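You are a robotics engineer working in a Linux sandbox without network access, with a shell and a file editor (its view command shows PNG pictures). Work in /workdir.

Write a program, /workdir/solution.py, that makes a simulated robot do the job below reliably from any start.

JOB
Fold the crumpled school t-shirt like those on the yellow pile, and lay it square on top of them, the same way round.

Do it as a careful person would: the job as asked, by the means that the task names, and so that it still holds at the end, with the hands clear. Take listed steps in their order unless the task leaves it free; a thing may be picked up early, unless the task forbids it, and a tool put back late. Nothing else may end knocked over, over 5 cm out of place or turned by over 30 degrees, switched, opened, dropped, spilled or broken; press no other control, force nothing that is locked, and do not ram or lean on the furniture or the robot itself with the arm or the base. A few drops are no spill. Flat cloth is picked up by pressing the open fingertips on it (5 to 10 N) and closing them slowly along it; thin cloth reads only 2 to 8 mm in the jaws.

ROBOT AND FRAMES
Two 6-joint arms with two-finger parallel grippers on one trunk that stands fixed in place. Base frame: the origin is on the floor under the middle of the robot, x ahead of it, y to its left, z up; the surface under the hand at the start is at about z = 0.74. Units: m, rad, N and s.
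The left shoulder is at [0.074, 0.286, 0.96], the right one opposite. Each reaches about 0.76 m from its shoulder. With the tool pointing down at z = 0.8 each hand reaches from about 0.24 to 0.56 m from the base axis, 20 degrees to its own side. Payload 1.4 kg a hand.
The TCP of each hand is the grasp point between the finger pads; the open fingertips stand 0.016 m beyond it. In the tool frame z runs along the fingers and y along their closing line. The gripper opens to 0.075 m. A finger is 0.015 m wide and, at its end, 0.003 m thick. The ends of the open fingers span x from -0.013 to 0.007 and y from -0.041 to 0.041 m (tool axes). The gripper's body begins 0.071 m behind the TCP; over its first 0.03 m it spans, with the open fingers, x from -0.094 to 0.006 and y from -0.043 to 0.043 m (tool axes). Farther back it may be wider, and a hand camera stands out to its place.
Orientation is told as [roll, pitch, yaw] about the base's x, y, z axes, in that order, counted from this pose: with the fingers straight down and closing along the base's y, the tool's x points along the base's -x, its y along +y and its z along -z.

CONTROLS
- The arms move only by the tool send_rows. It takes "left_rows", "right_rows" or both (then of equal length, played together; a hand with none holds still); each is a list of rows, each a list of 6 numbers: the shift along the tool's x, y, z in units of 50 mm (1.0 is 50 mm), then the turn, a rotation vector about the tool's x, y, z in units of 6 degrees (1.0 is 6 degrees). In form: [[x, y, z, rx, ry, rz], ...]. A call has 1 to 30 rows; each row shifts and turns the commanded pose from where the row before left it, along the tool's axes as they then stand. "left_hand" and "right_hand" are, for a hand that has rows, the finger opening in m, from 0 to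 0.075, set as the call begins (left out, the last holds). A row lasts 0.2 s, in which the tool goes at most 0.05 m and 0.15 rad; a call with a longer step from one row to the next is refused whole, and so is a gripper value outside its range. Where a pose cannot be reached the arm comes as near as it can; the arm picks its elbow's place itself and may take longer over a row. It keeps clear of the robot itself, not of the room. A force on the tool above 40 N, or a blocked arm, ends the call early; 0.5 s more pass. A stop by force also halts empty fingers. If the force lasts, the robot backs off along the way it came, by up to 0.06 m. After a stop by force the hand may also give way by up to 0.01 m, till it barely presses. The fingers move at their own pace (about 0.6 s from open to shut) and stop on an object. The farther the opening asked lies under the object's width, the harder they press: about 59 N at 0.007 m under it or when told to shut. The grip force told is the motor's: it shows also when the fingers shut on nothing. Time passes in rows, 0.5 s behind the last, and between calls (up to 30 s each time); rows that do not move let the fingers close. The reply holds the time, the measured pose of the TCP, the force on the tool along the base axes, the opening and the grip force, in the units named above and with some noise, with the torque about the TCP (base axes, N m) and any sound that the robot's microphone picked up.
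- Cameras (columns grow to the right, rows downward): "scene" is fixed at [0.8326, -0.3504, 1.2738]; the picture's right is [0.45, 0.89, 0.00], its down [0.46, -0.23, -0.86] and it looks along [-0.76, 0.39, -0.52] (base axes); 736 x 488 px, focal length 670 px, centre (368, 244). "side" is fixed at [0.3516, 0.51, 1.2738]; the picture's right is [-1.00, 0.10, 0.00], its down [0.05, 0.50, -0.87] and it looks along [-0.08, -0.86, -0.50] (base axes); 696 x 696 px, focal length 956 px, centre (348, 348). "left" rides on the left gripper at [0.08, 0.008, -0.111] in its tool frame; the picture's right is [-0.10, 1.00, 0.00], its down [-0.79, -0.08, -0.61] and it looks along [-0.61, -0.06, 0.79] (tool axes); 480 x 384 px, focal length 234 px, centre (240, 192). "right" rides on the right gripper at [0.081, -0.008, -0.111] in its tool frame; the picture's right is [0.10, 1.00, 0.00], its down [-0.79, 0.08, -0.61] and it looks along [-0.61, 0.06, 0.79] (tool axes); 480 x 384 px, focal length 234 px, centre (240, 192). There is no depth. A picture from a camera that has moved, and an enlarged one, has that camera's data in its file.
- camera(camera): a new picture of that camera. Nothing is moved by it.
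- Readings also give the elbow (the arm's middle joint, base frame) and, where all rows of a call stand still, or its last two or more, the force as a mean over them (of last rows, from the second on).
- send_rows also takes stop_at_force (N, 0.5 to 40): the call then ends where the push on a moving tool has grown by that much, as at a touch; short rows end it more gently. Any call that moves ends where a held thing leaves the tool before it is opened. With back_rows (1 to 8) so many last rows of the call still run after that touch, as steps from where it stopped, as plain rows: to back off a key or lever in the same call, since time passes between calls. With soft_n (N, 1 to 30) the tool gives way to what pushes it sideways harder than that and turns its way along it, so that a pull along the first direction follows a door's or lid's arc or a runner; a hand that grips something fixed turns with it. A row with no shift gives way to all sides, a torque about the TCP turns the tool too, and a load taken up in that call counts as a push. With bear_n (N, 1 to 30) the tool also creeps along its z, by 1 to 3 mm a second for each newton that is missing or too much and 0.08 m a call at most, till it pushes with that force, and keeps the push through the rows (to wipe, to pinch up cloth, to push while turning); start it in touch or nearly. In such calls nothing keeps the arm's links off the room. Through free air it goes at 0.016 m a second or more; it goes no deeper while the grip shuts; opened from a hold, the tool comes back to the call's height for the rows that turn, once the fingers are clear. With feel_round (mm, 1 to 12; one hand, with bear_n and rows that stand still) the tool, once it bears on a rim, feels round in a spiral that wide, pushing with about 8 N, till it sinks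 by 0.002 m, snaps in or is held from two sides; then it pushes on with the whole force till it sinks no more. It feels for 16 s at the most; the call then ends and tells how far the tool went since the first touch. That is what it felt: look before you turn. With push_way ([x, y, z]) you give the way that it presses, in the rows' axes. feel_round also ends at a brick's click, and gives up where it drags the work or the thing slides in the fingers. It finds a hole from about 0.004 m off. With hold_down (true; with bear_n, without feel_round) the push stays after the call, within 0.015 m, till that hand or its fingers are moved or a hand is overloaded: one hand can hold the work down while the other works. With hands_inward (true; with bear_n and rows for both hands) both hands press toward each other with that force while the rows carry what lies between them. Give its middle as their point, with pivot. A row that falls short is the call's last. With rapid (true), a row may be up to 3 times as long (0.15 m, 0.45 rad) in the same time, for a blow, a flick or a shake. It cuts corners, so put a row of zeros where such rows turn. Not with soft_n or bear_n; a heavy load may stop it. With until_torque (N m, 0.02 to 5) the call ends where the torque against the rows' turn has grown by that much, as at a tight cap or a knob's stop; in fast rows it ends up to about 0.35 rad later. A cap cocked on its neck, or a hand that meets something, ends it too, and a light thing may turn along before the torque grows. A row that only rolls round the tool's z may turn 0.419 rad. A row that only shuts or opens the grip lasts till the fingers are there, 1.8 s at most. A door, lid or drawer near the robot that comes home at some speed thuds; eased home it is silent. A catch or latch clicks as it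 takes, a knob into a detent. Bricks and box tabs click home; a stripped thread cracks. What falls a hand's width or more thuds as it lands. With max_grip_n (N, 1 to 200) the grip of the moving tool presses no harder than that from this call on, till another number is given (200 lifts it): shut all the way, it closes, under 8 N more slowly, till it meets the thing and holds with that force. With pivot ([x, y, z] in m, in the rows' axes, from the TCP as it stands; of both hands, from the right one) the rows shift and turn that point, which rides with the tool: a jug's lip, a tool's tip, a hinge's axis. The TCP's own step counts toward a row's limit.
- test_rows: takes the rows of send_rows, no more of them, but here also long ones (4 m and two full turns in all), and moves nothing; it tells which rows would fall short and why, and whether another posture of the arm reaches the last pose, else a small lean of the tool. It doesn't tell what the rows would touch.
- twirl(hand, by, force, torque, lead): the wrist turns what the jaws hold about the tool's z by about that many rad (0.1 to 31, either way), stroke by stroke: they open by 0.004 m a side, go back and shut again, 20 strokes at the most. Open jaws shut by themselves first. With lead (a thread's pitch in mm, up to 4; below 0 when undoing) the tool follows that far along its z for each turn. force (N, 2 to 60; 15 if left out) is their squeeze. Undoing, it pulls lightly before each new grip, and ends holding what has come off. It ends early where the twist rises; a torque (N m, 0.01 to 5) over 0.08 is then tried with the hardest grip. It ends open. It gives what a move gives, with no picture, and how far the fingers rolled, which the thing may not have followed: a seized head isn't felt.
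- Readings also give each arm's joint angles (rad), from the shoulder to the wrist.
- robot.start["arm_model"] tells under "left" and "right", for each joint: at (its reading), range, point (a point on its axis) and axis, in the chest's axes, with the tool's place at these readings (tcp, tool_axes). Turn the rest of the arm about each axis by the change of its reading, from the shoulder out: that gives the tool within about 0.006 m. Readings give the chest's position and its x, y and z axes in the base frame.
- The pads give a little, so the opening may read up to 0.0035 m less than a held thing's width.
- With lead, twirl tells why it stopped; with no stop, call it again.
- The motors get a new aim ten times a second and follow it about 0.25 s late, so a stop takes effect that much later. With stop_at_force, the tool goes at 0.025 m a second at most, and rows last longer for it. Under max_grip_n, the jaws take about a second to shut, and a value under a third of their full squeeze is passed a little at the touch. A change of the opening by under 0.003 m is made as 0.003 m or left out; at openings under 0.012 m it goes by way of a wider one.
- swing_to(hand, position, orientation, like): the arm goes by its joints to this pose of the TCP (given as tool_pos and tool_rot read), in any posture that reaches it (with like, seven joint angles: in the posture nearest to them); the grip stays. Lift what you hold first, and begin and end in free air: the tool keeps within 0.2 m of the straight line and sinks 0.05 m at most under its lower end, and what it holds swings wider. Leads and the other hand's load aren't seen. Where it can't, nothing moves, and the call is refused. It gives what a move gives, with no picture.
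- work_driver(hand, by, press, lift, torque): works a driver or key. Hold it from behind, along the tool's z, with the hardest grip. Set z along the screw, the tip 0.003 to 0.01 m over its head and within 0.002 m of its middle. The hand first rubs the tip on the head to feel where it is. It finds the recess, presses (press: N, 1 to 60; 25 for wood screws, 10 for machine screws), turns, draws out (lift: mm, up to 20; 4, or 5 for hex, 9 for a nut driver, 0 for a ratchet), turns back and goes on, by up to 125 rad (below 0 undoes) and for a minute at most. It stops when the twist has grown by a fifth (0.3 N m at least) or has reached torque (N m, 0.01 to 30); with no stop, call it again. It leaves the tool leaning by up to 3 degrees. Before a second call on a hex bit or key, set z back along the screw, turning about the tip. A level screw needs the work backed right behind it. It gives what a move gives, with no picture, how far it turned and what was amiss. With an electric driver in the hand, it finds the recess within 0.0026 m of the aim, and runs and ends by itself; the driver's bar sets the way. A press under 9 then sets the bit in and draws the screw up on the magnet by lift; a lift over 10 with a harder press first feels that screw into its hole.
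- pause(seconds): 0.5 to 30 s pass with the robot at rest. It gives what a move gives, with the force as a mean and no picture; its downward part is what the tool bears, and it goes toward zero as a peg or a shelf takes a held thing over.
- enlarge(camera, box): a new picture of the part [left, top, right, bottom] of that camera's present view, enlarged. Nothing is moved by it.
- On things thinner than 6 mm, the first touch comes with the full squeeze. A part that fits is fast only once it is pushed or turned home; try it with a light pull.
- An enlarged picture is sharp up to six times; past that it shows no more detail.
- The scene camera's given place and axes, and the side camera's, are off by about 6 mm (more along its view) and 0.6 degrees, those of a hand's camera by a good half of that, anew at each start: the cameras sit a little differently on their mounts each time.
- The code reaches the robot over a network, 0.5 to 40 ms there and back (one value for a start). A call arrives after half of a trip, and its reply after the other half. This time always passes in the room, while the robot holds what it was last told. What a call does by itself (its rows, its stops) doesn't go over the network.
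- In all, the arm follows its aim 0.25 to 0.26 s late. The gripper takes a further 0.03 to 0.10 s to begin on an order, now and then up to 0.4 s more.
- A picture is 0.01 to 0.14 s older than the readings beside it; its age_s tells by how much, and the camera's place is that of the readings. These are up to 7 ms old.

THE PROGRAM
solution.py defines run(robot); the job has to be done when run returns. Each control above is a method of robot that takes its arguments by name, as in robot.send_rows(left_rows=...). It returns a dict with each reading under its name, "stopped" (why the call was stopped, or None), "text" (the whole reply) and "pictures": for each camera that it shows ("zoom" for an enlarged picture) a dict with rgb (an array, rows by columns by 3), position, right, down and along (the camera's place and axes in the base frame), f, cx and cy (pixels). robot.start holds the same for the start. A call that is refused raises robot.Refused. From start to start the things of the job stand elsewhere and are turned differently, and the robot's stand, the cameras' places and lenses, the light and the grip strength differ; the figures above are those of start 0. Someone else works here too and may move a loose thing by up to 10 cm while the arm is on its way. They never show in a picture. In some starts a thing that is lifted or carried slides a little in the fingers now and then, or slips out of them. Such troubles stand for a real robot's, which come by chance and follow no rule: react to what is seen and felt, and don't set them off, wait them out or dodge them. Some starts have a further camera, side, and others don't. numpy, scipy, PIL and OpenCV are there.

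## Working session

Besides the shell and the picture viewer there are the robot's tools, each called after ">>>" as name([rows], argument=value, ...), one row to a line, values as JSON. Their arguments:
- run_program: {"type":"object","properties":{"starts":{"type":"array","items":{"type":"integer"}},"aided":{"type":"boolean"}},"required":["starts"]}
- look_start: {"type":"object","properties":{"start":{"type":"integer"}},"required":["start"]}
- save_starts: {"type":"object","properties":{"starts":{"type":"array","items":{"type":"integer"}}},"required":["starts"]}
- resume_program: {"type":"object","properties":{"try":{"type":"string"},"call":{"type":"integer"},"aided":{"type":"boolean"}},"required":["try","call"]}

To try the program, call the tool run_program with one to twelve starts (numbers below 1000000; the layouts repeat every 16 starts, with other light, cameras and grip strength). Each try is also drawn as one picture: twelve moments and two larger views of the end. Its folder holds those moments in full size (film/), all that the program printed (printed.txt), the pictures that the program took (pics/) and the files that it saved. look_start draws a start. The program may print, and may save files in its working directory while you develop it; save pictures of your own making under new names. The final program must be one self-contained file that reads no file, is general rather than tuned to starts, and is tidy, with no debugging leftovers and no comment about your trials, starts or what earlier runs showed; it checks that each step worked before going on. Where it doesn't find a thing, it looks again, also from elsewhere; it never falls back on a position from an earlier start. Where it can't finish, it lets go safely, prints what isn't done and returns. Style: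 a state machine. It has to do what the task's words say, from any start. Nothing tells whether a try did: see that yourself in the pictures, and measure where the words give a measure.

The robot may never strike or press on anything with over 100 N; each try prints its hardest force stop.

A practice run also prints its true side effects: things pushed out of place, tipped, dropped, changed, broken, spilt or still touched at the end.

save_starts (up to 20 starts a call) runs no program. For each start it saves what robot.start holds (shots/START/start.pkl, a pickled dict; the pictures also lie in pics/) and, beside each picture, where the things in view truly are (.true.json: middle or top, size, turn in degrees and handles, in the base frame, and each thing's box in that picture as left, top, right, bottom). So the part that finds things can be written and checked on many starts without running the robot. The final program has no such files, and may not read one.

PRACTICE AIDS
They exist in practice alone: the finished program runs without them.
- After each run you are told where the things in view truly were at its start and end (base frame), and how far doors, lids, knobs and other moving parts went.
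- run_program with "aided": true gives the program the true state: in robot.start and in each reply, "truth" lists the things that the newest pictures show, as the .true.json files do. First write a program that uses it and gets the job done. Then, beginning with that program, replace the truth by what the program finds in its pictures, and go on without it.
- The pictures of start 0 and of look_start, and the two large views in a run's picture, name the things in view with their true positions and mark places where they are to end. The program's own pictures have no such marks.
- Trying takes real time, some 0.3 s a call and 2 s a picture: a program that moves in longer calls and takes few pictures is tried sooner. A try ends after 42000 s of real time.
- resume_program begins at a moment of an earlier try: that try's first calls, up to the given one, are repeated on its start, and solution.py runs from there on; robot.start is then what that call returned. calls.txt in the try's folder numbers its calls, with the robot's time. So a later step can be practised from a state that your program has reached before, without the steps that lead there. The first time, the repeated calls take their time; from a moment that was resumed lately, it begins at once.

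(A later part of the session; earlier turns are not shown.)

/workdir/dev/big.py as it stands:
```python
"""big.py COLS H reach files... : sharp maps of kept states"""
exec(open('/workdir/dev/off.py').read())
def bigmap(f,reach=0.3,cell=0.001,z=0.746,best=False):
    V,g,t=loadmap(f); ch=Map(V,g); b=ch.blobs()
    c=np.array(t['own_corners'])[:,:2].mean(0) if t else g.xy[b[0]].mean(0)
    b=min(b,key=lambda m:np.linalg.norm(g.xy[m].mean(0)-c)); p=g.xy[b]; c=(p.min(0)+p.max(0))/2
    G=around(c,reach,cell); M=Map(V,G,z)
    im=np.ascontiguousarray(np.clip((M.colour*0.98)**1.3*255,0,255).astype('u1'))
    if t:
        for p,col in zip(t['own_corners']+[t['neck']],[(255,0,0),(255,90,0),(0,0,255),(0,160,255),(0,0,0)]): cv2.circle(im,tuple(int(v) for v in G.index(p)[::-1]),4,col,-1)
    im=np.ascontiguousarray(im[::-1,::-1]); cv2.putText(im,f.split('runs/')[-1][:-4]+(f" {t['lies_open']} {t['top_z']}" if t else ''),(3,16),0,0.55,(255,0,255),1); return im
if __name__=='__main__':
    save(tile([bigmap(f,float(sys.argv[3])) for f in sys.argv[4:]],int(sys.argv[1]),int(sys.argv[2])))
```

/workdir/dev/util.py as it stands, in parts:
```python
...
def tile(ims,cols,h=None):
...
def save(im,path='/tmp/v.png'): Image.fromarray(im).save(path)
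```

```bash
cd /workdir; sed -n 231,440p dev/src/50_job.py; cat dev/devhooks.py; cat dev/exp3.py dev/exp2.py dev/build.py
```

```text
            return self.take_tip
        self.span = np.linalg.norm(corners[0][0] - corners[1][0])
        self.laying_away = (side > 0) != P.get('up', self.face_up())
        self.trace('hem', round(cost, 2), side, 'away', self.laying_away, 'span', self.span)  # DEV
        self.hands.pinch(grasps)
        return self.lay_flat

    def lay_flat(self):
        """Hold the shirt up by its hem, and draw it down on the table, face down and with the collar trailing."""
        hands, sign, span = self.hands, 1 if self.laying_away else -1, self.span + P.get('wider', 0.0)
        profile = [(-0.2, 0.44), (-0.17, 0.37), (0.14, 0.08), (0.2, P.get('drop', 0.04))]
        routes = abreast(profile, sign * span)
        creases = [dict(zip(order, at([[(0.185, side * 0.09)], [(-0.165, side * 0.09)]], 0.0)))
                   for side in (1, -1) for order in itertools.permutations(SIDE)]

        def effort(place):
            return route_strain(place(routes)) + np.min([crease_strain(place(ends)) for ends in creases], 0)

        site, cost = find_site(self.room, SHIRT * [-1, 1] + [0.21, 0], effort, 0 if self.laying_away else np.pi)
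        self.trace('lay site', site.origin, site.way, round(cost, 2))  # DEV
        self.hang({hand: site.above(route[0]) for hand, route in routes.items()})
        self.snap('hem')  # DEV
        hands.carry({hand: site.above(route[1:]) for hand, route in routes.items()}, firm=0.5, step=0.04,
                    tilts=-site.way * np.array([[0], [0.3], [P.get('back', 0.5)]]))
        hands.let_go(list(SIDE))
        self.frame = Frame(site.place((0.21, 0)), -site.way)
        self.see_shirt(points_in(self.frame.place(SHIRT)))
        return self.check_lay

    def check_lay(self):
        """Fit the pattern to the sides and shoulders of the shirt."""
        half = np.r_[beaded(np.array([(0.04, 0.155), (0.2, 0.155)]), 0.02), beaded(HALF_SHIRT[4:], 0.01)]
        self.frame, misses = settle(self.frame, self.cloth, np.r_[half, half * [1, -1]])
        self.trace('lay', self.frame.origin, self.frame.way, 'up', self.face_up(), (misses[::2] * 1000).round())  # DEV
        self.keep('laid', self.cloth.chart, [], self.cloth.mask, [(self.frame.place(SHIRT), (0, 255, 0))])  # DEV
        return self.first_side if P.get('up', self.face_up()) else self.take_hem

    # ---- folding

    def lay_crease(self, routes, out, tilt=0.6):
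        """Bring a held crease down along routes, tilt it outwards, and leave it with a stroke that lays its ridge flat."""
        hands = self.hands
        tilts = -out * np.minimum(np.linspace(0, tilt + 0.2, len(routes['left'])), tilt)[:, None]
        hands.carry(routes, tilts=tilts, firm=6, step=0.04)
        self.trace('  tilt', [np.r_[yaw_and_lean(hands[h].pose[1])] for h in routes])  # DEV
        self.snap('tucked')  # DEV
        hands.stay(routes, grip={hand: 0.025 for hand in routes}, touching=True)
        hands.carry({hand: route[-1] + at(np.outer([0.02, 0.025], out), [0.012, 0.09]) for hand, route in routes.items()},
                    tilts=tilts[-1], firm=2, step=0.04)

    def first_site(self, upper, sign):
        """Where to lay the first crease, away from the robot or (sign -1) towards it, with this hand at the shoulder."""
        profile = [(-0.2, 0.39), (-0.17, 0.33), (0.06, 0.13), (0.125, 0.05), (0.165, 0.027), (0.2, 0.018)]
        side = sign * SIDE[upper]
        middle = {hand: [(0.12 - 0.078 * side * SIDE[hand], 0, 0)] for hand in SIDE}

        def effort(place):
            return (route_strain(place(abreast(profile + [(0.25, 0.08)], sign * CREASE_SPAN)))
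                    + crease_strain(place(abreast([(0.035, 0)], sign * CREASE_SPAN))) + crease_strain(place(middle), [0.05]))

        site, cost = find_site(self.room, box((-0.1, 0.22), (-0.21, 0.21)), effort, (1 - sign) * np.pi / 2 - 0.6 * SIDE[upper], 10)
        return cost, site, {hand: site.above(route) for hand, route in abreast(profile, sign * CREASE_SPAN).items()}

    def first_side(self):
        """Hang the shirt from the crease of one side, and lay it down aslant with that side beneath."""
        hands, frame, options = self.hands, self.frame, []
        for side, upper in itertools.product((1, -1), SIDE):
            ends = dict(zip((OTHER[upper], upper), frame.place(np.c_[CREASE, [side * (self.pile.width / 2 - 0.004)] * 2])))
            sign = -side * SIDE[upper]
            effort, site, routes = self.first_site(upper, sign)
            grasps, cost = hands.choose({hand: (end, frame.way) for hand, end in ends.items()}, 0.25,
                                        {hand: route[-1] for hand, route in routes.items()},
                                        wrap(bearing(site.way) - bearing(side * frame.axes[1])))
            options.append((cost + 3 * effort + 0.5 * sign, side, upper, grasps, site, routes))
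        self.trace('first', [(round(o[0], 1),) + o[1:3] for o in options])  # DEV
        cost, side, upper, grasps, site, routes = min(options)
        if cost > 12:
            raise Setback('the creases are out of reach')
        self.trace('  site', site.origin, site.way, [(h, g[0], np.r_[yaw_and_lean(g[1])]) for h, g in grasps.items()])  # DEV
        hands.pinch(grasps)
        self.hang({hand: route[0] for hand, route in routes.items()})
        self.lay_crease({hand: route[1:] for hand, route in routes.items()}, site.way)
        way = -side * across(site.way)
        self.frame = Frame(routes[OTHER[upper]][-1, :2] - CREASE[0] * way + (0.008 - self.pile.width / 2) * site.way, way)
        self.side = -side
        self.see_shirt(points_in(self.frame.place(box((0, 0.42), (-side * 0.25, side * 0.1)))))
        return self.second_side

    def second_side(self):
        """Pinch the other crease, lift it till its side hangs, and lay it back with that side beneath."""
        hands, side = self.hands, self.side
        half = np.r_[beaded(np.array([(0.03, 0.155), (0.22, 0.155)]), 0.02), beaded(HALF_SHIRT[4:], 0.01),
                     beaded(HALF_SHIRT[5:] * [1, -1], 0.01), beaded(np.array([(0, -0.04), (0, 0.14)]), 0.02)]
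        self.frame, misses = frame, _ = settle(self.frame, self.cloth, half * [1, side])
        edge = frame.local(self.cloth.outline) * [1, -side]
        edge = edge[(edge[:, 0] > 0.07) & (edge[:, 0] < 0.37) & (edge[:, 1] > 0)]
        first = np.polyval(np.polyfit(*edge.T, 1), CREASE)
        width = np.clip(2 * first[1], self.pile.width, self.pile.width + 0.02)
        ends, out = frame.place(np.c_[CREASE, side * (width - 0.008 - first)]), side * frame.axes[1]
        self.trace('second', frame.origin, frame.way, first, width, np.abs(misses).max().round(3))  # DEV
        self.keep('first', self.cloth.chart, ends, self.cloth.mask, [(frame.place(SHIRT), (0, 255, 0))])  # DEV
        options = [hands.choose({hand: (end, frame.way) for hand, end in zip(order, ends)}, 0.25)
                   for order in itertools.permutations(SIDE)]
        grasps, cost = min(options, key=lambda option: option[1])
        self.trace('tuck', round(cost, 2), grasps and [(h, g[0], np.r_[yaw_and_lean(g[1])]) for h, g in grasps.items()])  # DEV
        if cost > 10:
            raise Setback('a crease is out of reach')
        hands.pinch(grasps)
        arc = np.array([(-0.02, 0.03), (-0.075, 0.11), (-0.15, 0.168), (-0.118, 0.155), (-0.09, 0.095), (-0.075, 0.045),
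                        (-0.045, 0.026), (-0.015, 0.018)])
        routes = {hand: at(spot + arc[:, :1] * out, TABLE + arc[:, 1]) for hand, (spot, _) in grasps.items()}
        hands.carry({hand: route[:3] for hand, route in routes.items()}, firm=2, step=0.045)
        self.lay_crease({hand: route[3:] for hand, route in routes.items()}, out)
        self.see_shirt(points_in(frame.place(box((0, 0.42), (-0.1, 0.1)))))
        return self.fold_hem

    def measure(self):
        packet = Packet(self.cloth.chart, self.cloth.mask)
        self.trace('packet', packet.centre, packet.way, packet.length, packet.width, packet.fullness)  # DEV
        self.keep('packet', self.cloth.chart, [], self.cloth.mask, [(packet.corners(), (255, 0, 0))])  # DEV
        axes = np.array([packet.way, across(packet.way), -packet.way, -across(packet.way)])
        best = np.argmax(axes @ self.frame.way)
        if best % 2:
            packet.length, packet.width = packet.width, packet.length
        packet.way = axes[best]
        return packet

    def fold_hem(self):
        """Pinch the middle crease, and draw it low over the hem, so that the lower half rolls beneath the upper."""
        hands, strip = self.hands, self.measure()
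        length, half = self.pile.length + 0.008, strip.width / 2 - P.get('hem_inset', 0.012)
        arc = np.array(P.get('roll', [(0.015, 0.035), (0.07, 0.1), (0.13, 0.125), (0.05, 0.125), (-0.06, 0.115), (-0.14, 0.09),
                                      (-0.19, 0.05), (-0.215, 0.022)]))
        crease = Frame(strip.place(strip.length / 2 - length), strip.way)
        grasps, cost = hands.choose({hand: (crease.place((0, side * half)), across(strip.way)) for hand, side in SIDE.items()}, 0.25)
        self.trace('hem fold', round(cost, 2), grasps and [(h, g[0], np.r_[yaw_and_lean(g[1])]) for h, g in grasps.items()])  # DEV
        if cost > 12:
            raise Setback('the middle crease is out of reach')
        hands.pinch(grasps, P.get('hem_opening', 0.045), top=0.04)
        routes = {hand: crease.above(route) for hand, route in abreast(arc, 2 * half + 0.004).items()}
        routes = {hand: route + at(np.outer(P.get('skew', np.zeros(8)), across(strip.way)), 0.0) for hand, route in routes.items()}  # DEV
        hands.carry({hand: route[:5] for hand, route in routes.items()}, firm=6, step=0.045)
        self.lay_crease({hand: route[5:] for hand, route in routes.items()}, -strip.way, 0.4)
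        self.frame = Frame(crease.place((arc[-1, 0] + length / 2, 0)), strip.way)
        self.see_shirt(points_in(self.frame.place(box((-0.11, 0.11), (-0.1, 0.1)))))
        return self.stage

    def stage(self):
        """Slide the packet round the pile until it lies in line with it, beyond its collar."""
        packet, pile = self.measure(), self.pile
        base = Frame(pile.centre, pile.way)
        along, sideways = base.local(packet.centre)
        askew, beyond = wrap(bearing(pile.way) - bearing(packet.way)), (pile.length + packet.length) / 2 + 0.03
        if abs(sideways) < 0.02 and abs(askew) < 0.12 and along > beyond - 0.02:
            return self.stack
        corner = (beyond + 0.01, np.clip(sideways / 2, -0.24, 0.24))
        tips = base.place(np.r_[np.linspace((along, sideways), corner, 5), np.linspace(corner, (beyond, 0), 4)[1:]])
        tips[-1] += 0.015 * unit(tips[-1] - tips[-2])
        self.hands.shove(at(tips, TABLE), np.minimum(np.linspace(0, 1.4, len(tips)), 1) * (askew + np.clip(askew, -0.12, 0.12)))
        self.frame = Frame(base.place((beyond, 0)), pile.way)
        self.see_shirt(points_in(self.frame.place(box((-0.11, 0.11), (-0.1, 0.1)))))
        return self.stage

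    def stack(self):
        """Take the packet by the middle of its fold, and draw it up onto the pile."""
        hands, packet, pile = self.hands, self.measure(), self.pile
        hand, hold = self.nearer_hand(pile.centre), (P.get('edge', 0.004) - packet.length / 2, 0)
        spot, goal = packet.place(*hold), pile.place(0.012 - packet.length / 2)
        way, far, step = unit(goal - spot), np.linalg.norm(goal - spot), pile.top - TABLE
        arc = np.array([(-0.012, 0.04), (-0.01, step + 0.055), (0.06, step + 0.055), (0.13, step + 0.04), (far - 0.04, step + 0.032),
                        (far, step + 0.018)])
        route = at(spot + arc[:, :1] * way, TABLE + arc[:, 1])
        grasps, cost = hands.choose({hand: (spot, across(packet.way))}, 0.5, {hand: route[-1]})
        self.trace('stack', hand, round(cost, 2), grasps and np.r_[yaw_and_lean(grasps[hand][1])], spot, goal)  # DEV
        if grasps is None:
            raise Setback('the folded shirt is out of reach')
        hands.pinch(grasps, P.get('carry_opening', 0.04), top=0.04)
        turning = wrap(bearing(pile.way) - bearing(packet.way))
        hands.carry({hand: route[:3]}, turning, firm=4, step=0.035)
        self.snap('carry')  # DEV
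        hands.carry({hand: route[3:]}, tilts=-way * np.array([[0.2], [0.5], [0.6]]), firm=4, step=0.03)
        self.snap('laid')  # DEV
        hands.stay([hand], grip={hand: 0.03}, touching=True)
        hands.rise([hand], pile.top + 0.11, firm=2)
        return self.check_stack

    def check_stack(self):
        pile = self.pile
        views = self.hands.look(at(points_in(pile.corners(), 0.05), pile.top), [self.nearer_hand(pile.centre)], least=3)
        self.keep('stacked', Map(views, around(pile.centre, 0.24, 0.001), pile.top + 0.012), lines=[(pile.corners(), (255, 0, 0))])  # DEV

    def recover(self, setback):
        self.trace('SETBACK', setback)  # DEV
        for arm in self.hands.arms.values():
            arm.holding = False
        self.hands.let_go(list(SIDE), OPEN)
        near = (self.room > 0) & (np.minimum(strain('left', at(ROOM.xy, TABLE)), 1) + np.minimum(strain('right', at(ROOM.xy, TABLE)), 1) < 0.1)
        self.see_shirt(spread_over(ROOM, near))
        return self.take_tip


def run(robot):
    job = Job(robot)
import time, pickle, os, numpy as np, cv2
from PIL import Image
np.set_printoptions(precision=3, suppress=True, linewidth=220)
class Link:
    """counts calls, keeps the newest truth"""
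    def __init__(s, robot, n=0):
        s.boxes={}; s.robot=robot; s.start=robot.start; s.Refused=robot.Refused; s.n=n; s.truth=None; s.last=None; s.t=robot.start.get('time',0); s.t0=time.time()
    def __getattr__(s,name):
        if name.startswith('__'): raise AttributeError(name)
        f=getattr(s.robot,name)
        def g(**k):
            t=time.time(); r=f(**k); s.n+=1; s.last=r if 'left_tool_pos' in r else s.last; s.real=time.time()-t
            s.dt=r.get('time',s.t)-s.t; s.t=r.get('time',s.t)
            for x in r.get('truth') or []:
                if 'neck' in x: s.truth=x
                elif x.get('name','').startswith('folded'): s.boxes[round(x['centre'][2],2)]=x['centre'][:2]+[x['yaw']]
            return r
        return g
def log(*a):
    with open('log.txt','a') as f: print(*a,file=f)
def trace(self,*a):
    r=getattr(self,'robot',None) or self.hands.robot
    log(f'[{r.n} {r.t:.0f}s {time.time()-r.t0:.0f}]',*a)
def trace_call(self,call,reply):
    r=self.robot
    notes=[(k,v) for k,v in reply.items() if isinstance(v,str) and k!='text']
    s=' | '.join(f"{h[0]} n{len(call[h+'_rows'])} tip{self.arms[h].tip} lag{((self.arms[h].read[0]-self.arms[h].aim[0])*1000).round(0)} F{reply[h+'_force']} w{reply[h+'_width']}" for h in ('left','right') if h+'_rows' in call)
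    log(f'   {r.n} {r.t:.1f}s dt{r.dt:.1f} real{r.real:.0f}',s,[k for k in call if not k.endswith('_rows')],notes or '')
def picture(chart,marks=(),mask=None,lines=()):
    im=np.clip(chart.colour*215,0,255).astype('u1'); g=chart.grid
    im=np.ascontiguousarray(im)
    m=chart.cloth if mask is None else mask
    cs=cv2.findContours(m.astype('u1'),cv2.RETR_LIST,cv2.CHAIN_APPROX_NONE)[0]
    cv2.drawContours(im,cs,-1,(255,255,255),1)
    for L,c in lines: cv2.polylines(im,[np.round(g.index(L)[:,::-1]).astype('i4')],True,c,1)
    for p,c in marks: cv2.circle(im,tuple(int(v) for v in g.index(p)[::-1]),3,c,-1)
    return np.ascontiguousarray(im[::-1,::-1])
def keep(self,name,chart,marks=(),mask=None,lines=()):
    r=self.hands.robot; marks=[(p,(255,0,255)) for p in marks]; t=r.truth
    if t:
        marks+=[(p,c) for p,c in zip(t['own_corners']+[t['neck']],[(255,0,0),(255,90,0),(0,0,255),(0,160,255),(0,0,0)])]
        trace(self,name,'truth',t['own_corners'],t['neck'],t['lies_open'],t['top_z'],r.boxes)
    im=picture(chart,marks,mask,lines)
    cv2.putText(im,f'{os.path.basename(os.getcwd()).split("start")[-1]}:{r.n} {name}',(3,13),0,0.45,(0,255,0),1)
    Image.fromarray(im).save(f'm{r.n:04d}_{name}.png')
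    views=[{k:v for k,v in w.__dict__.items() if k in('hand','read','rgb','f','centre','given','offset','position','axes','pivot','basis')}|{'clear':np.packbits(w.clear),'white':self.hands[w.hand].white} for w in chart.views if w!=()]
    if views: pickle.dump(dict(views=views,low=chart.grid.low,shape=chart.grid.shape,cell=chart.grid.cell,truth=t),open(f'm{r.n:04d}_{name}.pkl','wb'))
def snap(self,name):
    """enlarged views of the fixed cameras round the low hands"""
    r=self.hands.robot; tips=np.array([a.tip for a in self.hands.arms.values() if a.holding] or [np.r_[self.cloth.centre,0.76]]); c3=tips.mean(0); c3[2]=(c3[2]+0.74)/2
    for c in ('scene','side'):
        try:
            p=r.camera(camera=c)['pictures'][c]; im=np.asarray(p['rgb']); d=c3-np.array(p['position']); z=d@p['along']
            u,v,h=p['cx']+p['f']*(d@p['right'])/z,p['cy']+p['f']*(d@p['down'])/z,p['f']*0.27/z
            box=[int(max(u-h,0)),int(max(v-h*0.75,0)),int(min(u+h,im.shape[1])),int(min(v+h*0.75,im.shape[0]))]
            Image.fromarray(im).crop(box).resize((640,480),Image.LANCZOS).save(f's{r.n:04d}_{name}_{c}.jpg')
        except Exception as e: log('snap',e)
def zoom(self,name,c3,half=0.17):
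    r=self.hands.robot; p=r.camera(camera='scene')['pictures']['scene']; im=np.asarray(p['rgb']); d=np.array(c3)-np.array(p['position']); z=d@p['along']
    u,v,h=p['cx']+p['f']*(d@p['right'])/z,p['cy']+p['f']*(d@p['down'])/z,p['f']*half/z
    try:
        q=r.enlarge(camera='scene',box=[int(max(u-h,0)),int(max(v-h*0.75,0)),int(min(u+h,im.shape[1])),int(min(v+h*0.75,im.shape[0]))])['pictures']['zoom']
        Image.fromarray(np.asarray(q['rgb'])).resize((640,480),Image.LANCZOS).save(f's{r.n:04d}_{name}_scene.jpg')
    except Exception as e: log('zoom',e)
def install(ns):
    ns['Job'].zoom=zoom
    ns['Job'].snap=snap
    ns['Hands'].trace=trace; ns['Hands'].trace_call=trace_call; ns['Job'].trace=trace; ns['Job'].keep=keep
import glob, traceback
def drive(ns, robot, first=None, limit=40, setbacks=2, minutes=999, stop=(), prep=None):
    """runs the state machine, pickling the job before each state; picks a pickle up again when resumed"""
    link=Link(robot); job=None
    if robot.start.get('time',0)>0.01:
        for f in sorted(glob.glob('/workdir/runs/*/state_*.key'),reverse=True):
            k=pickle.load(open(f,'rb'))
            if abs(k['time']-robot.start['time'])<0.6 and all(np.allclose(k[h],robot.start.get(h+'_tool_pos',k[h]),atol=0.002) for h in('left','right')):
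                class U(pickle.Unpickler):
                    def find_class(s,m,n): return ns[n] if n in ns and m not in('numpy','builtins') and isinstance(ns[n],type) else super().find_class(m,n)
                job,name,link.n,link.truth=U(open(f[:-4]+'.pkl','rb')).load(); job.hands.robot=link; log('resumed',f,robot.start['time'],list(robot.start)); job.origin=getattr(job,'origin',f); break
        if job is None: print('no state'); return
    else: job=ns['Job'](link); name='survey'
    if prep: first=prep(job) or first
    state=getattr(job,first or name); n=0
    while state and n<limit and not (n and state.__name__ in stop) and (time.time()-link.t0<60*minutes or state.__name__ in('check_side','fold_side','fold_hem','stack','check_stack')):
        n+=1; trace(job,'STATE',state.__name__)
        try: dump(ns,job,state.__name__,link)
        except Exception: log(traceback.format_exc())
        try:
            try: state=state()
            except ns['Setback'] as e:
                setbacks-=1; print('setback',state.__name__,e)
                if setbacks<0: break
                state=job.recover(e)
        except Exception:
            log(traceback.format_exc()); print(traceback.format_exc()[-300:]); break
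    if job: dump(ns,job,state.__name__ if state else 'end',link)
    trace(job,'END'); return job
def dump(ns,job,name,link):
    if not link.last: return
    import sys,types,copy
    mod=ns['__name__']; old=sys.modules.get(mod); fake=types.ModuleType(mod); fake.__dict__.update(ns); sys.modules[mod]=fake
    r=job.hands.robot; job.hands.robot=None; lo=job.hands.lookouts; job.hands.lookouts={}
    class P(pickle.Pickler):
        def reducer_override(s,o):
            if type(o).__name__=='View': return (tuple,())
            if type(o).__name__=='Grid': return (ns['Grid'],(o.low,o.low+(np.array(o.shape)-0.5)*o.cell,o.cell))
            return NotImplemented
    try:
        P(open(f'state_{link.n:04d}_{name}.pkl','wb')).dump((job,name,link.n,link.truth))
        pickle.dump({'time':link.last['time'],**{h:link.last[h+'_tool_pos'] for h in('left','right')}},open(f'state_{link.n:04d}_{name}.key','wb'))
    finally:
        job.hands.robot=r; job.hands.lookouts=lo
        if old is None: del sys.modules[mod]
        else: sys.modules[mod]=old
P['up']=True; P['skew']=-0.055*np.array([0,0,0,0.15,0.55,0.85,1,1])
P['roll']=[(0.015, 0.035), (0.08, 0.115), (0.135, 0.175), (0.08, 0.168), (-0.02, 0.115), (-0.11, 0.075), (-0.165, 0.042), (-0.2, 0.022)]
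def test_spread(job):
    pile,hands=job.pile,job.hands; spot=pile.place(0.035-pile.length/2); h='right'
    g,c=hands.choose({h:(spot,pile.way)},0.25); R=g[h][1]
    hands.press({h:(spot,R)},0.012,3,pile.top+0.006,0.04)
    hands.stay([h],grip={h:0.05},touching=True)
    hands.rise([h],pile.top+0.11,firm=2)
    job.check_stack()
Job.test_spread=test_spread
cs=Job.check_stack
def check_stack(job):
    cs(job); job.hands.stand_aside(['right']); job.zoom('end',at(job.pile.centre,0.79))
    if not getattr(job,'did',0): job.did=1; return job.test_spread
Job.check_stack=check_stack
def run(robot):
    devhooks.drive(globals(),robot,'fold_hem',limit=8,setbacks=0)
def run(robot): devhooks.drive(globals(),robot,limit=24,setbacks=2,minutes=55)
#!/usr/bin/env python3
"""build.py [final] [exp.py]: concatenates src into solution.py"""
import sys,glob,re
src=''.join(open(f).read().rstrip('\n')+'\n\n' for f in sorted(glob.glob('/workdir/dev/src/*.py'))).rstrip('\n')+'\n'
if 'final' in sys.argv:
    src=''.join(l for l in src.splitlines(True) if not l.rstrip().endswith('# DEV'))
else:
    src+="\nimport sys; sys.path.insert(0,'/workdir/dev')\nimport devhooks; devhooks.install(globals())\n"
    for a in sys.argv[1:]: src+=open(a).read()
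open('/workdir/solution.py','w').write(src)
compile(src,'solution.py','exec')
```

```bash
cd /workdir; ls runs/010_start*/ | grep -E "^m|runs" | grep -v pkl | tr '\n' ' '; echo; ls runs/013_start2 runs/014_start9 runs/018_start2 | grep -v pkl | tr '\n' ' '; cat dev/last.py; cat dev/lg.sh; cat dev/show.py
```

```text
runs/010_start0/: m0027_pile.png m0027_survey.png m0030_heap.png m0043_trail.png m0057_trail.png m0074_stock.png m0094_side.png m0094_stock.png m0112_laid.png m0112_side.png m0112_stock.png m0128_laid.png m0128_side.png runs/010_start2/: m0027_pile.png m0027_survey.png m0030_heap.png m0041_trail.png m0053_trail.png m0070_side.png m0070_stock.png m0091_laid.png m0091_side.png m0109_laid.png runs/010_start5/: m0027_pile.png m0027_survey.png m0030_heap.png m0041_trail.png m0053_trail.png m0070_side.png m0070_stock.png m0090_heap.png m0101_trail.png m0113_trail.png m0135_stock.png runs/010_start9/: m0027_pile.png m0027_survey.png m0030_heap.png m0041_trail.png m0053_trail.png m0074_stock.png m0095_side.png m0095_stock.png m0113_laid.png m0113_side.png m0131_laid.png m0131_side.png m0149_laid.png m0149_side.png 
runs/013_start2: calls.txt film film.png log.txt m0087_laid.png pics printed.txt s0078_hem_scene.jpg s0079_hem_side.jpg solution.py state_0076_lay_flat.key state_0087_fold_side.key  runs/014_start9: calls.txt film film.png log.txt m0108_laid.png pics printed.txt s0101_hem_scene.jpg s0102_hem_side.jpg solution.py state_0099_lay_flat.key state_0108_check_lay.key state_0108_fold_side.key  runs/018_start2: calls.txt film film.png log.txt m0100_laid.png m0115_first.png m0130_second.png pics printed.txt s0093_hem_scene.jpg s0094_hem_side.jpg s0106_lifted_scene.jpg s0107_lifted_side.jpg s0109_tucked_scene.jpg s0110_tucked_side.jpg s0121_lifted_scene.jpg s0122_lifted_side.jpg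 s0124_tucked_scene.jpg s0125_tucked_side.jpg solution.py state_0091_lay_flat.key state_0100_check_lay.key state_0100_first_side.key state_0115_second_side.key state_0130_fold_hem.key """last.py N COLS H reach [pattern]: maps and snaps of the newest N runs"""
import sys; A=sys.argv[1:]; __name__='x'
exec(open('/workdir/dev/big.py').read())
import re,os
n,cols,h,reach=int(A[0]),int(A[1]),int(A[2]),float(A[3]); pat=A[4] if len(A)>4 else '.'
ims=[]
for d in sorted(glob.glob('/workdir/runs/0*'))[-n:]:
    for f in sorted(glob.glob(d+'/m*.pkl')+glob.glob(d+'/s0*.jpg'),key=lambda f:os.path.basename(f)[1:]):
        if not re.search(pat,os.path.basename(f)): continue
        if f.endswith('pkl'): ims.append(bigmap(f,reach))
        else:
            im=np.array(Image.open(f).convert('RGB')); w=im.shape[1]; H=im.shape[0]; im=np.ascontiguousarray(im[:,(w-H)//2:(w+H)//2]); cv2.putText(im,f.split('runs/')[-1][:-4],(3,16),0,0.55,(255,0,255),1); ims.append(im)
save(tile(ims,cols,h))
#!/bin/bash
# lg.sh N [all]
for d in $(ls -d /workdir/runs/0* | tail -$1); do echo $d; if [ -z "$2" ]; then grep -v '^   \|^resumed\|travel conf\|STATE' $d/log.txt; else tail -n +2 $d/log.txt; fi | sed 's/np.float64//g; s/array//g' | cut -c1-${3:-220}; done
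#!/usr/bin/env python3
import sys,glob,os; sys.path.insert(0,'/workdir/dev')
from util import *
run=glob.glob('/workdir/runs/'+sys.argv[1]+'*')[0]
cols=int(sys.argv[2]); h=int(sys.argv[3])
pats=sys.argv[4:] or ['']
fs=[]
for p in pats: fs+=sorted(glob.glob(run+'/pics/*'+p+'*.png'))
ims=[]
for f in fs:
    im=np.array(Image.open(f).convert('RGB'))
    im=cv2.resize(im,(int(im.shape[1]*h/im.shape[0]),h),interpolation=cv2.INTER_AREA)
    cv2.putText(im,os.path.basename(f)[:-4],(3,14),0,0.5,(255,0,255),1); ims.append(im)
save(tile(ims,cols))
```

```bash
cd /workdir; cat dev/fake.py dev/dry.py dev/dry2.py dev/dry3.py; cat /tmp/study2.py
```

```text
"""kinematic stand-in: python dev/fake.py START  (runs solution.py on a flat picture of the table)"""
import sys,os,pickle,shutil; sys.path.insert(0,'/workdir/dev')
import numpy as np, cv2
S=int(sys.argv[1]); d=f'/tmp/fake_start{S}'; shutil.rmtree(d,ignore_errors=True); os.makedirs(d); os.chdir(d)
ns={'__name__':'solution'}; exec(compile(open('/workdir/solution.py').read(),'solution.py','exec'),ns); globals().update({k:v for k,v in ns.items() if k!='__name__'})
PILE={0:(.355,-.465,0),3:(.305,-.715,0),9:(.305,-.115,0),4:(.715,.305,90),13:(.815,.305,90),12:(.686,-.254,45),5:(.405,-.665,0)}[S]
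G=Grid((-0.3,-1.2),(1.3,1.2),0.003); rng=np.random.default_rng(0)
TEX=np.exp(blur(rng.normal(size=G.shape),2)*0.12)[...,None]*np.array([190,180,160])
w=heading(np.radians(PILE[2])); P=lambda a,b: np.array(PILE[:2])+np.multiply.outer(a,w)+np.multiply.outer(b,across(w))
rect=lambda a,b,c,e: P(np.array([a,a,b,b]),np.array([c,e,e,c]))
TEX[~G.fill(rect(-.18,.52,-.27,1.13))]*=0.45; TEX[G.fill(rect(.225,.485,.795,1.055))]=(50,110,110)
class Fake:
    class Refused(Exception): pass
    def __init__(s):
        s.pose={'left':(np.array([.27,.05,.98]),DOWN),'right':(np.array([.33,-.22,.98]),DOWN)}; s.w={h:.075 for h in SIDE}; s.t=0
        c=P(0.05,0.42); s.cloth=c+heading(np.linspace(0,6.2,9))*np.array([.1,.13,.08,.09,.1,.08,.1,.09,.1])[:,None]; s.corners=s.cloth[:4]; s.badge=None; s.span=0.47; s.start=s.read()
    def read(s):
        r={'time':round(s.t,2),'stopped':None,'text':''}
        for h,(p,R) in s.pose.items():
            d=s.pose['left'][0]-s.pose['right'][0]
            if max(s.w.values())<0.004 and p[2]>1.1 and np.linalg.norm(d)>s.span: p=p-SIDE[h]*unit(d)*(np.linalg.norm(d)-s.span)*0.4
            r.update({h+'_tool_pos':p.tolist(),h+'_tool_rot':Rotation.from_matrix(R@DOWN).as_euler('xyz').tolist(),h+'_width':s.w[h],h+'_force':[0,0,0]})
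        return r
    def send_rows(s,**k):
        n=0; lim=3 if k.get('rapid') else 1; track={}
        for h in SIDE:
            if h+'_rows' not in k: continue
            rows=np.array(k[h+'_rows']); n=len(rows); assert n<=30; track[h]=[]
            if h+'_hand' in k:
                if k[h+'_hand']>0 and s.w[h]<0.004: s.drop(h)
                s.w[h]=max(k[h+'_hand'],0.003)
            for row in rows:
                assert np.linalg.norm(row[:3])<=lim+1e-6 and np.linalg.norm(row[3:])*np.radians(6)<=0.15*lim+1e-6,row
                p,R=s.pose[h]; s.pose[h]=p+R@row[:3]*.05,R@turn(row[3:]*np.radians(6)); q,ins=inverse(h,*s.pose[h]); track[h].append(q)
                if ins<0 or own_gap(h,q)<-0.003: print('BAD',round(s.t,1),h,s.pose[h][0].round(3),q.round(2),round(ins,3),round(own_gap(h,q),3))
        b=[balls(h,np.array(track.get(h,[inverse(h,*s.pose[h])[0]]))) for h in SIDE]
        if gap_between(*b).min()<0: print('ARMS',round(s.t,1),gap_between(*b).min().round(3))
        s.t+=0.2*n+0.5
        return s.read()
    def drop(s,h): pass
    def camera(s,camera):
        p,R=s.pose[camera]; sd=SIDE[camera]; ax=np.array([[-0.1*sd,.995,0],[-.785,-.079*sd,-.615],[-.612,-.061*sd,.789]])@R.T; c=p+R@(HAND_CAMERA+[0,.008*sd,0])
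        uv=np.moveaxis(np.indices((384,480))[::-1],0,-1); rays=at((uv-[239.5,191.5])/233.6,1.0)@ax
        hit=lambda z: G.index(c+rays*((z-c[2])/np.minimum(rays[...,2:],-1e-3)))[...,::-1].astype('f4')
        T=TEX.copy(); T[G.fill(s.cloth)]=(170,140,50)
        if s.badge is not None: T[np.linalg.norm(G.xy-s.badge,axis=-1)<0.022]=(70,95,55)
        im=cv2.remap(T.astype('f4'),hit(TABLE),None,1)
        box=G.fill(rect(-.105,.105,-.087,.087)).astype('f4')
        for z in(.745,.76,.78): im[cv2.remap(box,hit(z),None,1)>.5]=(170,140,50)
        im[cv2.remap((np.linalg.norm(G.xy-P(-.035,0.),axis=-1)<.025).astype('f4'),hit(.78),None,1)>.5]=(70,95,55)
        r=s.read(); r['pictures']={camera:dict(rgb=im.astype('u1'),position=c,right=ax[0],down=ax[1],along=ax[2],f=233.6,cx=240,cy=192)}
        r['truth']=[dict(own_corners=at(s.corners,.74).tolist(),neck=at(s.corners[2:].mean(0),.74).tolist(),lies_open=0,top_z=0)]
        return r
f=Fake(); Job.snap=lambda *a:None
pass
def lay_side(j): f.span=0.33; return ls(j)
Job.lay_side=lay_side
see=Job.see_shirt
def see_shirt(j,*a,**k):
    fr=sys._getframe(1); name=fr.f_code.co_name; L=fr.f_locals; f.badge=None
    if name=='trail': f.cloth=L['site'].place([(0.28,0),(0,0.07),(-0.17,0),(0,-0.07)])
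    if name=='spread':
        if j.spreads==1: f.cloth=j.site.place([(0.22,0.26),(-0.1,0.1),(0.22,-0.26)])
        else: F=Frame(j.site.place((-0.15,0)),j.site.way); f.cloth=F.place(SHIRT); f.badge=F.place((0.28,0)) if S%2 else None
    if name=='lay_side':
        near=SIDE[j.sleeve_hand]; P=SHIRT*[1,near]; P[:,1]=np.maximum(P[:,1],-0.094 if j.folding else -0.18); f.cloth=j.frame.place(P*[1,near]); f.badge=None if j.folding else j.frame.place((0.28,0))
    if name=='fold_side': f.cloth=j.frame.place(box((0,0.405),(-0.092,0.092)))
    if name=='fold_hem': f.cloth=j.frame.place(box((0.19,0.405),(-0.092,0.092)))
    return see(j,*a,**k)
Job.see_shirt=see_shirt
ns['run'](f); print('robot time',f.t)
"""dry.py STATE.pkl state,state : kinematic dry run of states"""
import sys,os; A=sys.argv[1:]; sys.argv=['x','0']
src=open('/workdir/dev/fake.py').read()
exec(src[:src.index('f=Fake()')])
import devhooks,pickle
class U(pickle.Unpickler):
    def find_class(s,m,n): return ns[n] if n in ns and m not in('numpy','builtins') and isinstance(ns[n],type) else super().find_class(m,n)
job=U(open('/workdir/'+A[0],'rb')).load()[0]; f=Fake(); f.span=1
for h in SIDE: f.pose[h]=job.hands[h].aim; job.hands[h].white=np.array([190,180,160.])
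job.hands.robot=devhooks.Link(f); Job.zoom=Job.snap=Job.keep=Job.see_pile=lambda *a,**k:None
Job.see_shirt=lambda j,*a,**k: j.cloth
if 'prep' in ns: ns['prep'](job)
for s in A[1].split(','): getattr(job,s)()
print(''.join(l[:330].rstrip()+'\n' for l in open('log.txt') if len(A)>2 or not l.startswith('  ')).replace('np.float64','').replace('array',''))
import sys; A0=sys.argv[1:]; sys.argv=['x']+A0[:1]+['check_lay']
src=open('/workdir/dev/dry.py').read(); exec(src[:src.index("for s in A[1]")])
class Ch: pass
def see(j,*a,**k):
    name=sys._getframe(1).f_code.co_name; g=around(j.frame.place((0.2,0)),0.42); S=SHIRT.copy()
    if name=='first_side': S[:,1]=np.maximum(S[:,1]*j.side,-0.092)*j.side
    if name=='second_side': S[:,1]=np.clip(S[:,1],-0.092,0.092)
    if name=='fold_hem': return j.cloth
    ch=Ch(); ch.grid=g; ch.badge=np.zeros(g.shape,bool); j.cloth=Cloth(ch,g.fill(j.frame.place(S))); return j.cloth
Job.see_shirt=see
for s in A0[1].split(','): getattr(job,s)()
print(''.join(l[:330].rstrip()+'\n' for l in open('log.txt') if len(A0)>2 or not l.startswith('   ')).replace('np.float64','').replace('array',''))
"""dry3.py STATE.pkl states : dry run with a synthetic packet at job.frame"""
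import sys; src=open('/workdir/dev/dry.py').read()
exec(src[:src.index("if 'prep'")])
class C: pass
def measure(j):
    p=Packet.__new__(Packet); p.centre,p.way,p.length,p.width=j.frame.origin,j.frame.way,0.22,0.17; return p
real=Job.measure
for s in A[1].split(','):
    Job.measure=real if s=='fold_hem' or s==A[1].split(',')[0] else measure
    getattr(job,s)()
print(''.join(l[:330].rstrip()+'\n' for l in open('log.txt') if len(A)>2 or not l.startswith('  ')).replace('np.float64','').replace('array',''))
import sys; sys.argv=['x','0']
src=open('/workdir/dev/fake.py').read(); exec(src[:src.index('f=Fake()')])
H=Hands(Fake())
def pin(F,s,half=0.07): return min(H.choose({h:(F.place((s,k*half)),across(F.way)) for h,k in SIDE.items()},0.25)[1],9.9)
def tuck(F,side):
    ends=F.place(np.c_[CREASE-0.2,[side*0.08]*2])
    return min(min(H.choose({h:(e,F.way) for h,e in zip(o,ends)},0.25)[1] for o in itertools.permutations(SIDE)),9.9)
for ang in (20,35,50,60):
    print('angle',ang,' pinch/end/tuckL/tuckR')
    for x in (0.40,0.44,0.48,0.52,0.56):
        row=[]
        for y in(-0.1,0,0.1,0.2):
            F=Frame(np.array([x,y]),heading(np.radians(ang)))
            row.append(f'{pin(F,0):3.1f} {pin(F,-0.24):3.1f} {tuck(F,1):3.1f} {tuck(F,-1):3.1f}')
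        print(x,' | '.join(row))
```

```bash
cd /workdir; cat > /tmp/t1.py <<'E'
import sys,glob; sys.path.insert(0,'/workdir/dev')
from util import *
fs=[]
for s in (0,2,5,9):
    fs+=[f for f in sorted(glob.glob(f'/workdir/runs/010_start{s}/m*.png')) if any(k in f for k in('heap','trail','stock'))][:5]
fs+=['/workdir/runs/013_start2/m0087_laid.png','/workdir/runs/014_start9/m0108_laid.png','/workdir/runs/018_start2/m0100_laid.png']
ims=[np.array(Image.open(f).convert('RGB')) for f in fs]
save(tile(ims,6,320))
E
python3 /tmp/t1.py; grep -v '^   ' runs/010_start0/log.txt | cut -c1-200 | head -50
```

```text
[0 0s 0] STATE survey
[27 23s 80] pile [ 0.351 -0.466] [1. 0.] 0.777 0.20833333333333334 0.175 [ 0.319 -0.465]
[27 23s 80] pile truth [[0.405, 0.003, 0.741], [0.405, 0.061, 0.742], [0.392, 0.022, 0.763], [0.475, 0.002, 0.741]] [0.464, 0.065, 0.743] 0.21 0.818
[27 23s 80] survey truth [[0.405, 0.003, 0.741], [0.405, 0.061, 0.742], [0.392, 0.022, 0.763], [0.475, 0.002, 0.741]] [0.464, 0.065, 0.743] 0.21 0.818
[27 23s 80] STATE take_tip
[30 26s 91] heap truth [[0.405, 0.003, 0.741], [0.405, 0.061, 0.742], [0.392, 0.022, 0.763], [0.475, 0.002, 0.741]] [0.464, 0.065, 0.743] 0.21 0.818
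[35 36s 217] STATE trail
[43 48s 457] trail left [0.396 0.02 ] [0.54  0.841] tip [0.108 0.001]
[43 48s 457] trail truth [[0.546, 0.24, 0.916], [0.538, 0.248, 0.911], [0.557, 0.27, 0.944], [0.419, 0.121, 0.744]] [0.431, 0.23, 0.742] 0.21 0.961
[49 62s 657] STATE trail
[57 73s 908] trail left [0.396 0.02 ] [0.54  0.841] tip [-0.036  0.034]
[57 73s 908] trail truth [[0.399, 0.11, 0.749], [0.356, 0.0, 0.742], [0.334, 0.005, 0.741], [0.519, 0.222, 0.92]] [0.503, 0.129, 0.778] 0.32 0.95
[61 84s 1113] STATE spread
[68 91s 1239] spread 0.464 [ 0.468 -0.064] [0.985 0.174]
[74 101s 1400] STATE take_stock
[74 101s 1400] stock 0.544 [ 0.59  -0.194] [0.643 0.766] badge 0.0
[74 101s 1400] stock truth [[0.497, -0.105, 0.745], [0.714, -0.264, 0.745], [0.712, -0.267, 0.747], [0.622, 0.146, 0.76]] [0.612, -0.047, 0.746] 0.44 0.777
[74 101s 1400] travel conflict [ 0.078  0.055  0.036  0.022  0.012  0.002 -0.007 -0.014 -0.018 -0.02  -0.017 -0.01   0.001  0.016  0.034  0.055]
[82 117s 1664] STATE spread
[88 125s 1855] spread 0.367 [0.468 0.044] [ 0.985 -0.174]
[94 140s 2101] STATE take_stock
[94 140s 2101] stock 0.701 [0.588 0.218] [ 0.342 -0.94 ] badge 0.0
[94 140s 2101] stock truth [[0.616, -0.164, 0.755], [0.521, -0.158, 0.75], [0.454, 0.169, 0.746], [0.677, 0.172, 0.762]] [0.708, 0.231, 0.742] 0.63 0.797
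[94 140s 2101] STATE take_side
[94 140s 2101] sides up False [(inf, 1, 'left'), (inf, 1, 'right'), (inf, -1, 'left'), (0.5, -1, 'right')]
[94 140s 2101] side truth [[0.616, -0.164, 0.755], [0.521, -0.158, 0.75], [0.454, 0.169, 0.746], [0.677, 0.172, 0.762]] [0.708, 0.231, 0.742] 0.63 0.797
[100 157s 2294] STATE lay_side
[100 157s 2294] side site right False [ 0.516 -0.004] [ 0.985 -0.174] 0.12
[104 163s 2377] side span 0.38
[112 174s 2502] STATE check_side
[112 174s 2502] check [0.628 0.185] [-0.106 -0.994] up False misses [ -1.  -1.   3.   1.  -2.  -3.  -7.   7.  17.  26.  32.  34.  15.  -5. -15. -26. -36. -49. -65. -81. -70. -53. -38. -31. -25. -10.  
[112 174s 2502] laid truth [[0.532, -0.208, 0.742], [0.585, -0.168, 0.759], [0.689, 0.179, 0.761], [0.32, 0.021, 0.742]] [0.518, 0.173, 0.742] 0.75 0.774
[112 174s 2502] STATE take_stock
[112 174s 2502] stock 0.777 [ 0.53  -0.205] [0. 1.] badge 15.16
[112 174s 2502] stock truth [[0.532, -0.208, 0.742], [0.585, -0.168, 0.759], [0.689, 0.179, 0.761], [0.32, 0.021, 0.742]] [0.518, 0.173, 0.742] 0.75 0.774
[112 174s 2503] STATE take_side
[112 174s 2503] sides up True [(1.99, 1, 'left'), (inf, 1, 'right'), (7.85, -1, 'left'), (inf, -1, 'right')]
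[112 174s 2503] side truth [[0.532, -0.208, 0.742], [0.585, -0.168, 0.759], [0.689, 0.179, 0.761], [0.32, 0.021, 0.742]] [0.518, 0.173, 0.742] 0.75 0.774
[118 191s 2750] STATE lay_side
[118 191s 2751] side site left True [ 0.516 -0.004] [0.985 0.174] 0.07
[120 195s 2814] side span 0.291
[128 207s 3060] STATE check_side
[128 207s 3060] check [ 0.662 -0.26 ] [-0.085  0.996] up False misses [ 73.  54.  36.  19.  13.  22.  22.  22.  22.  24.  26.  33.  16.  -0.  -7.   2.   2.  -3.  -9. -14. -17. -21. -24. -19. -15.  -6.
[128 207s 3060] laid truth [[0.608, -0.185, 0.752], [0.508, -0.231, 0.742], [0.459, 0.032, 0.741], [0.488, 0.08, 0.751]] [0.607, 0.121, 0.742] 0.43 0.778
[128 207s 3060] STATE take_side
[128 207s 3060] sides up False [(1.27, 1, 'left'), (inf, 1, 'right'), (5.88, -1, 'left'), (inf, -1, 'right')]
[128 207s 3060] side truth [[0.608, -0.185, 0.752], [0.508, -0.231, 0.742], [0.459, 0.032, 0.741], [0.488, 0.08, 0.751]] [0.607, 0.121, 0.742] 0.43 0.778
[134 221s 3331] END
```

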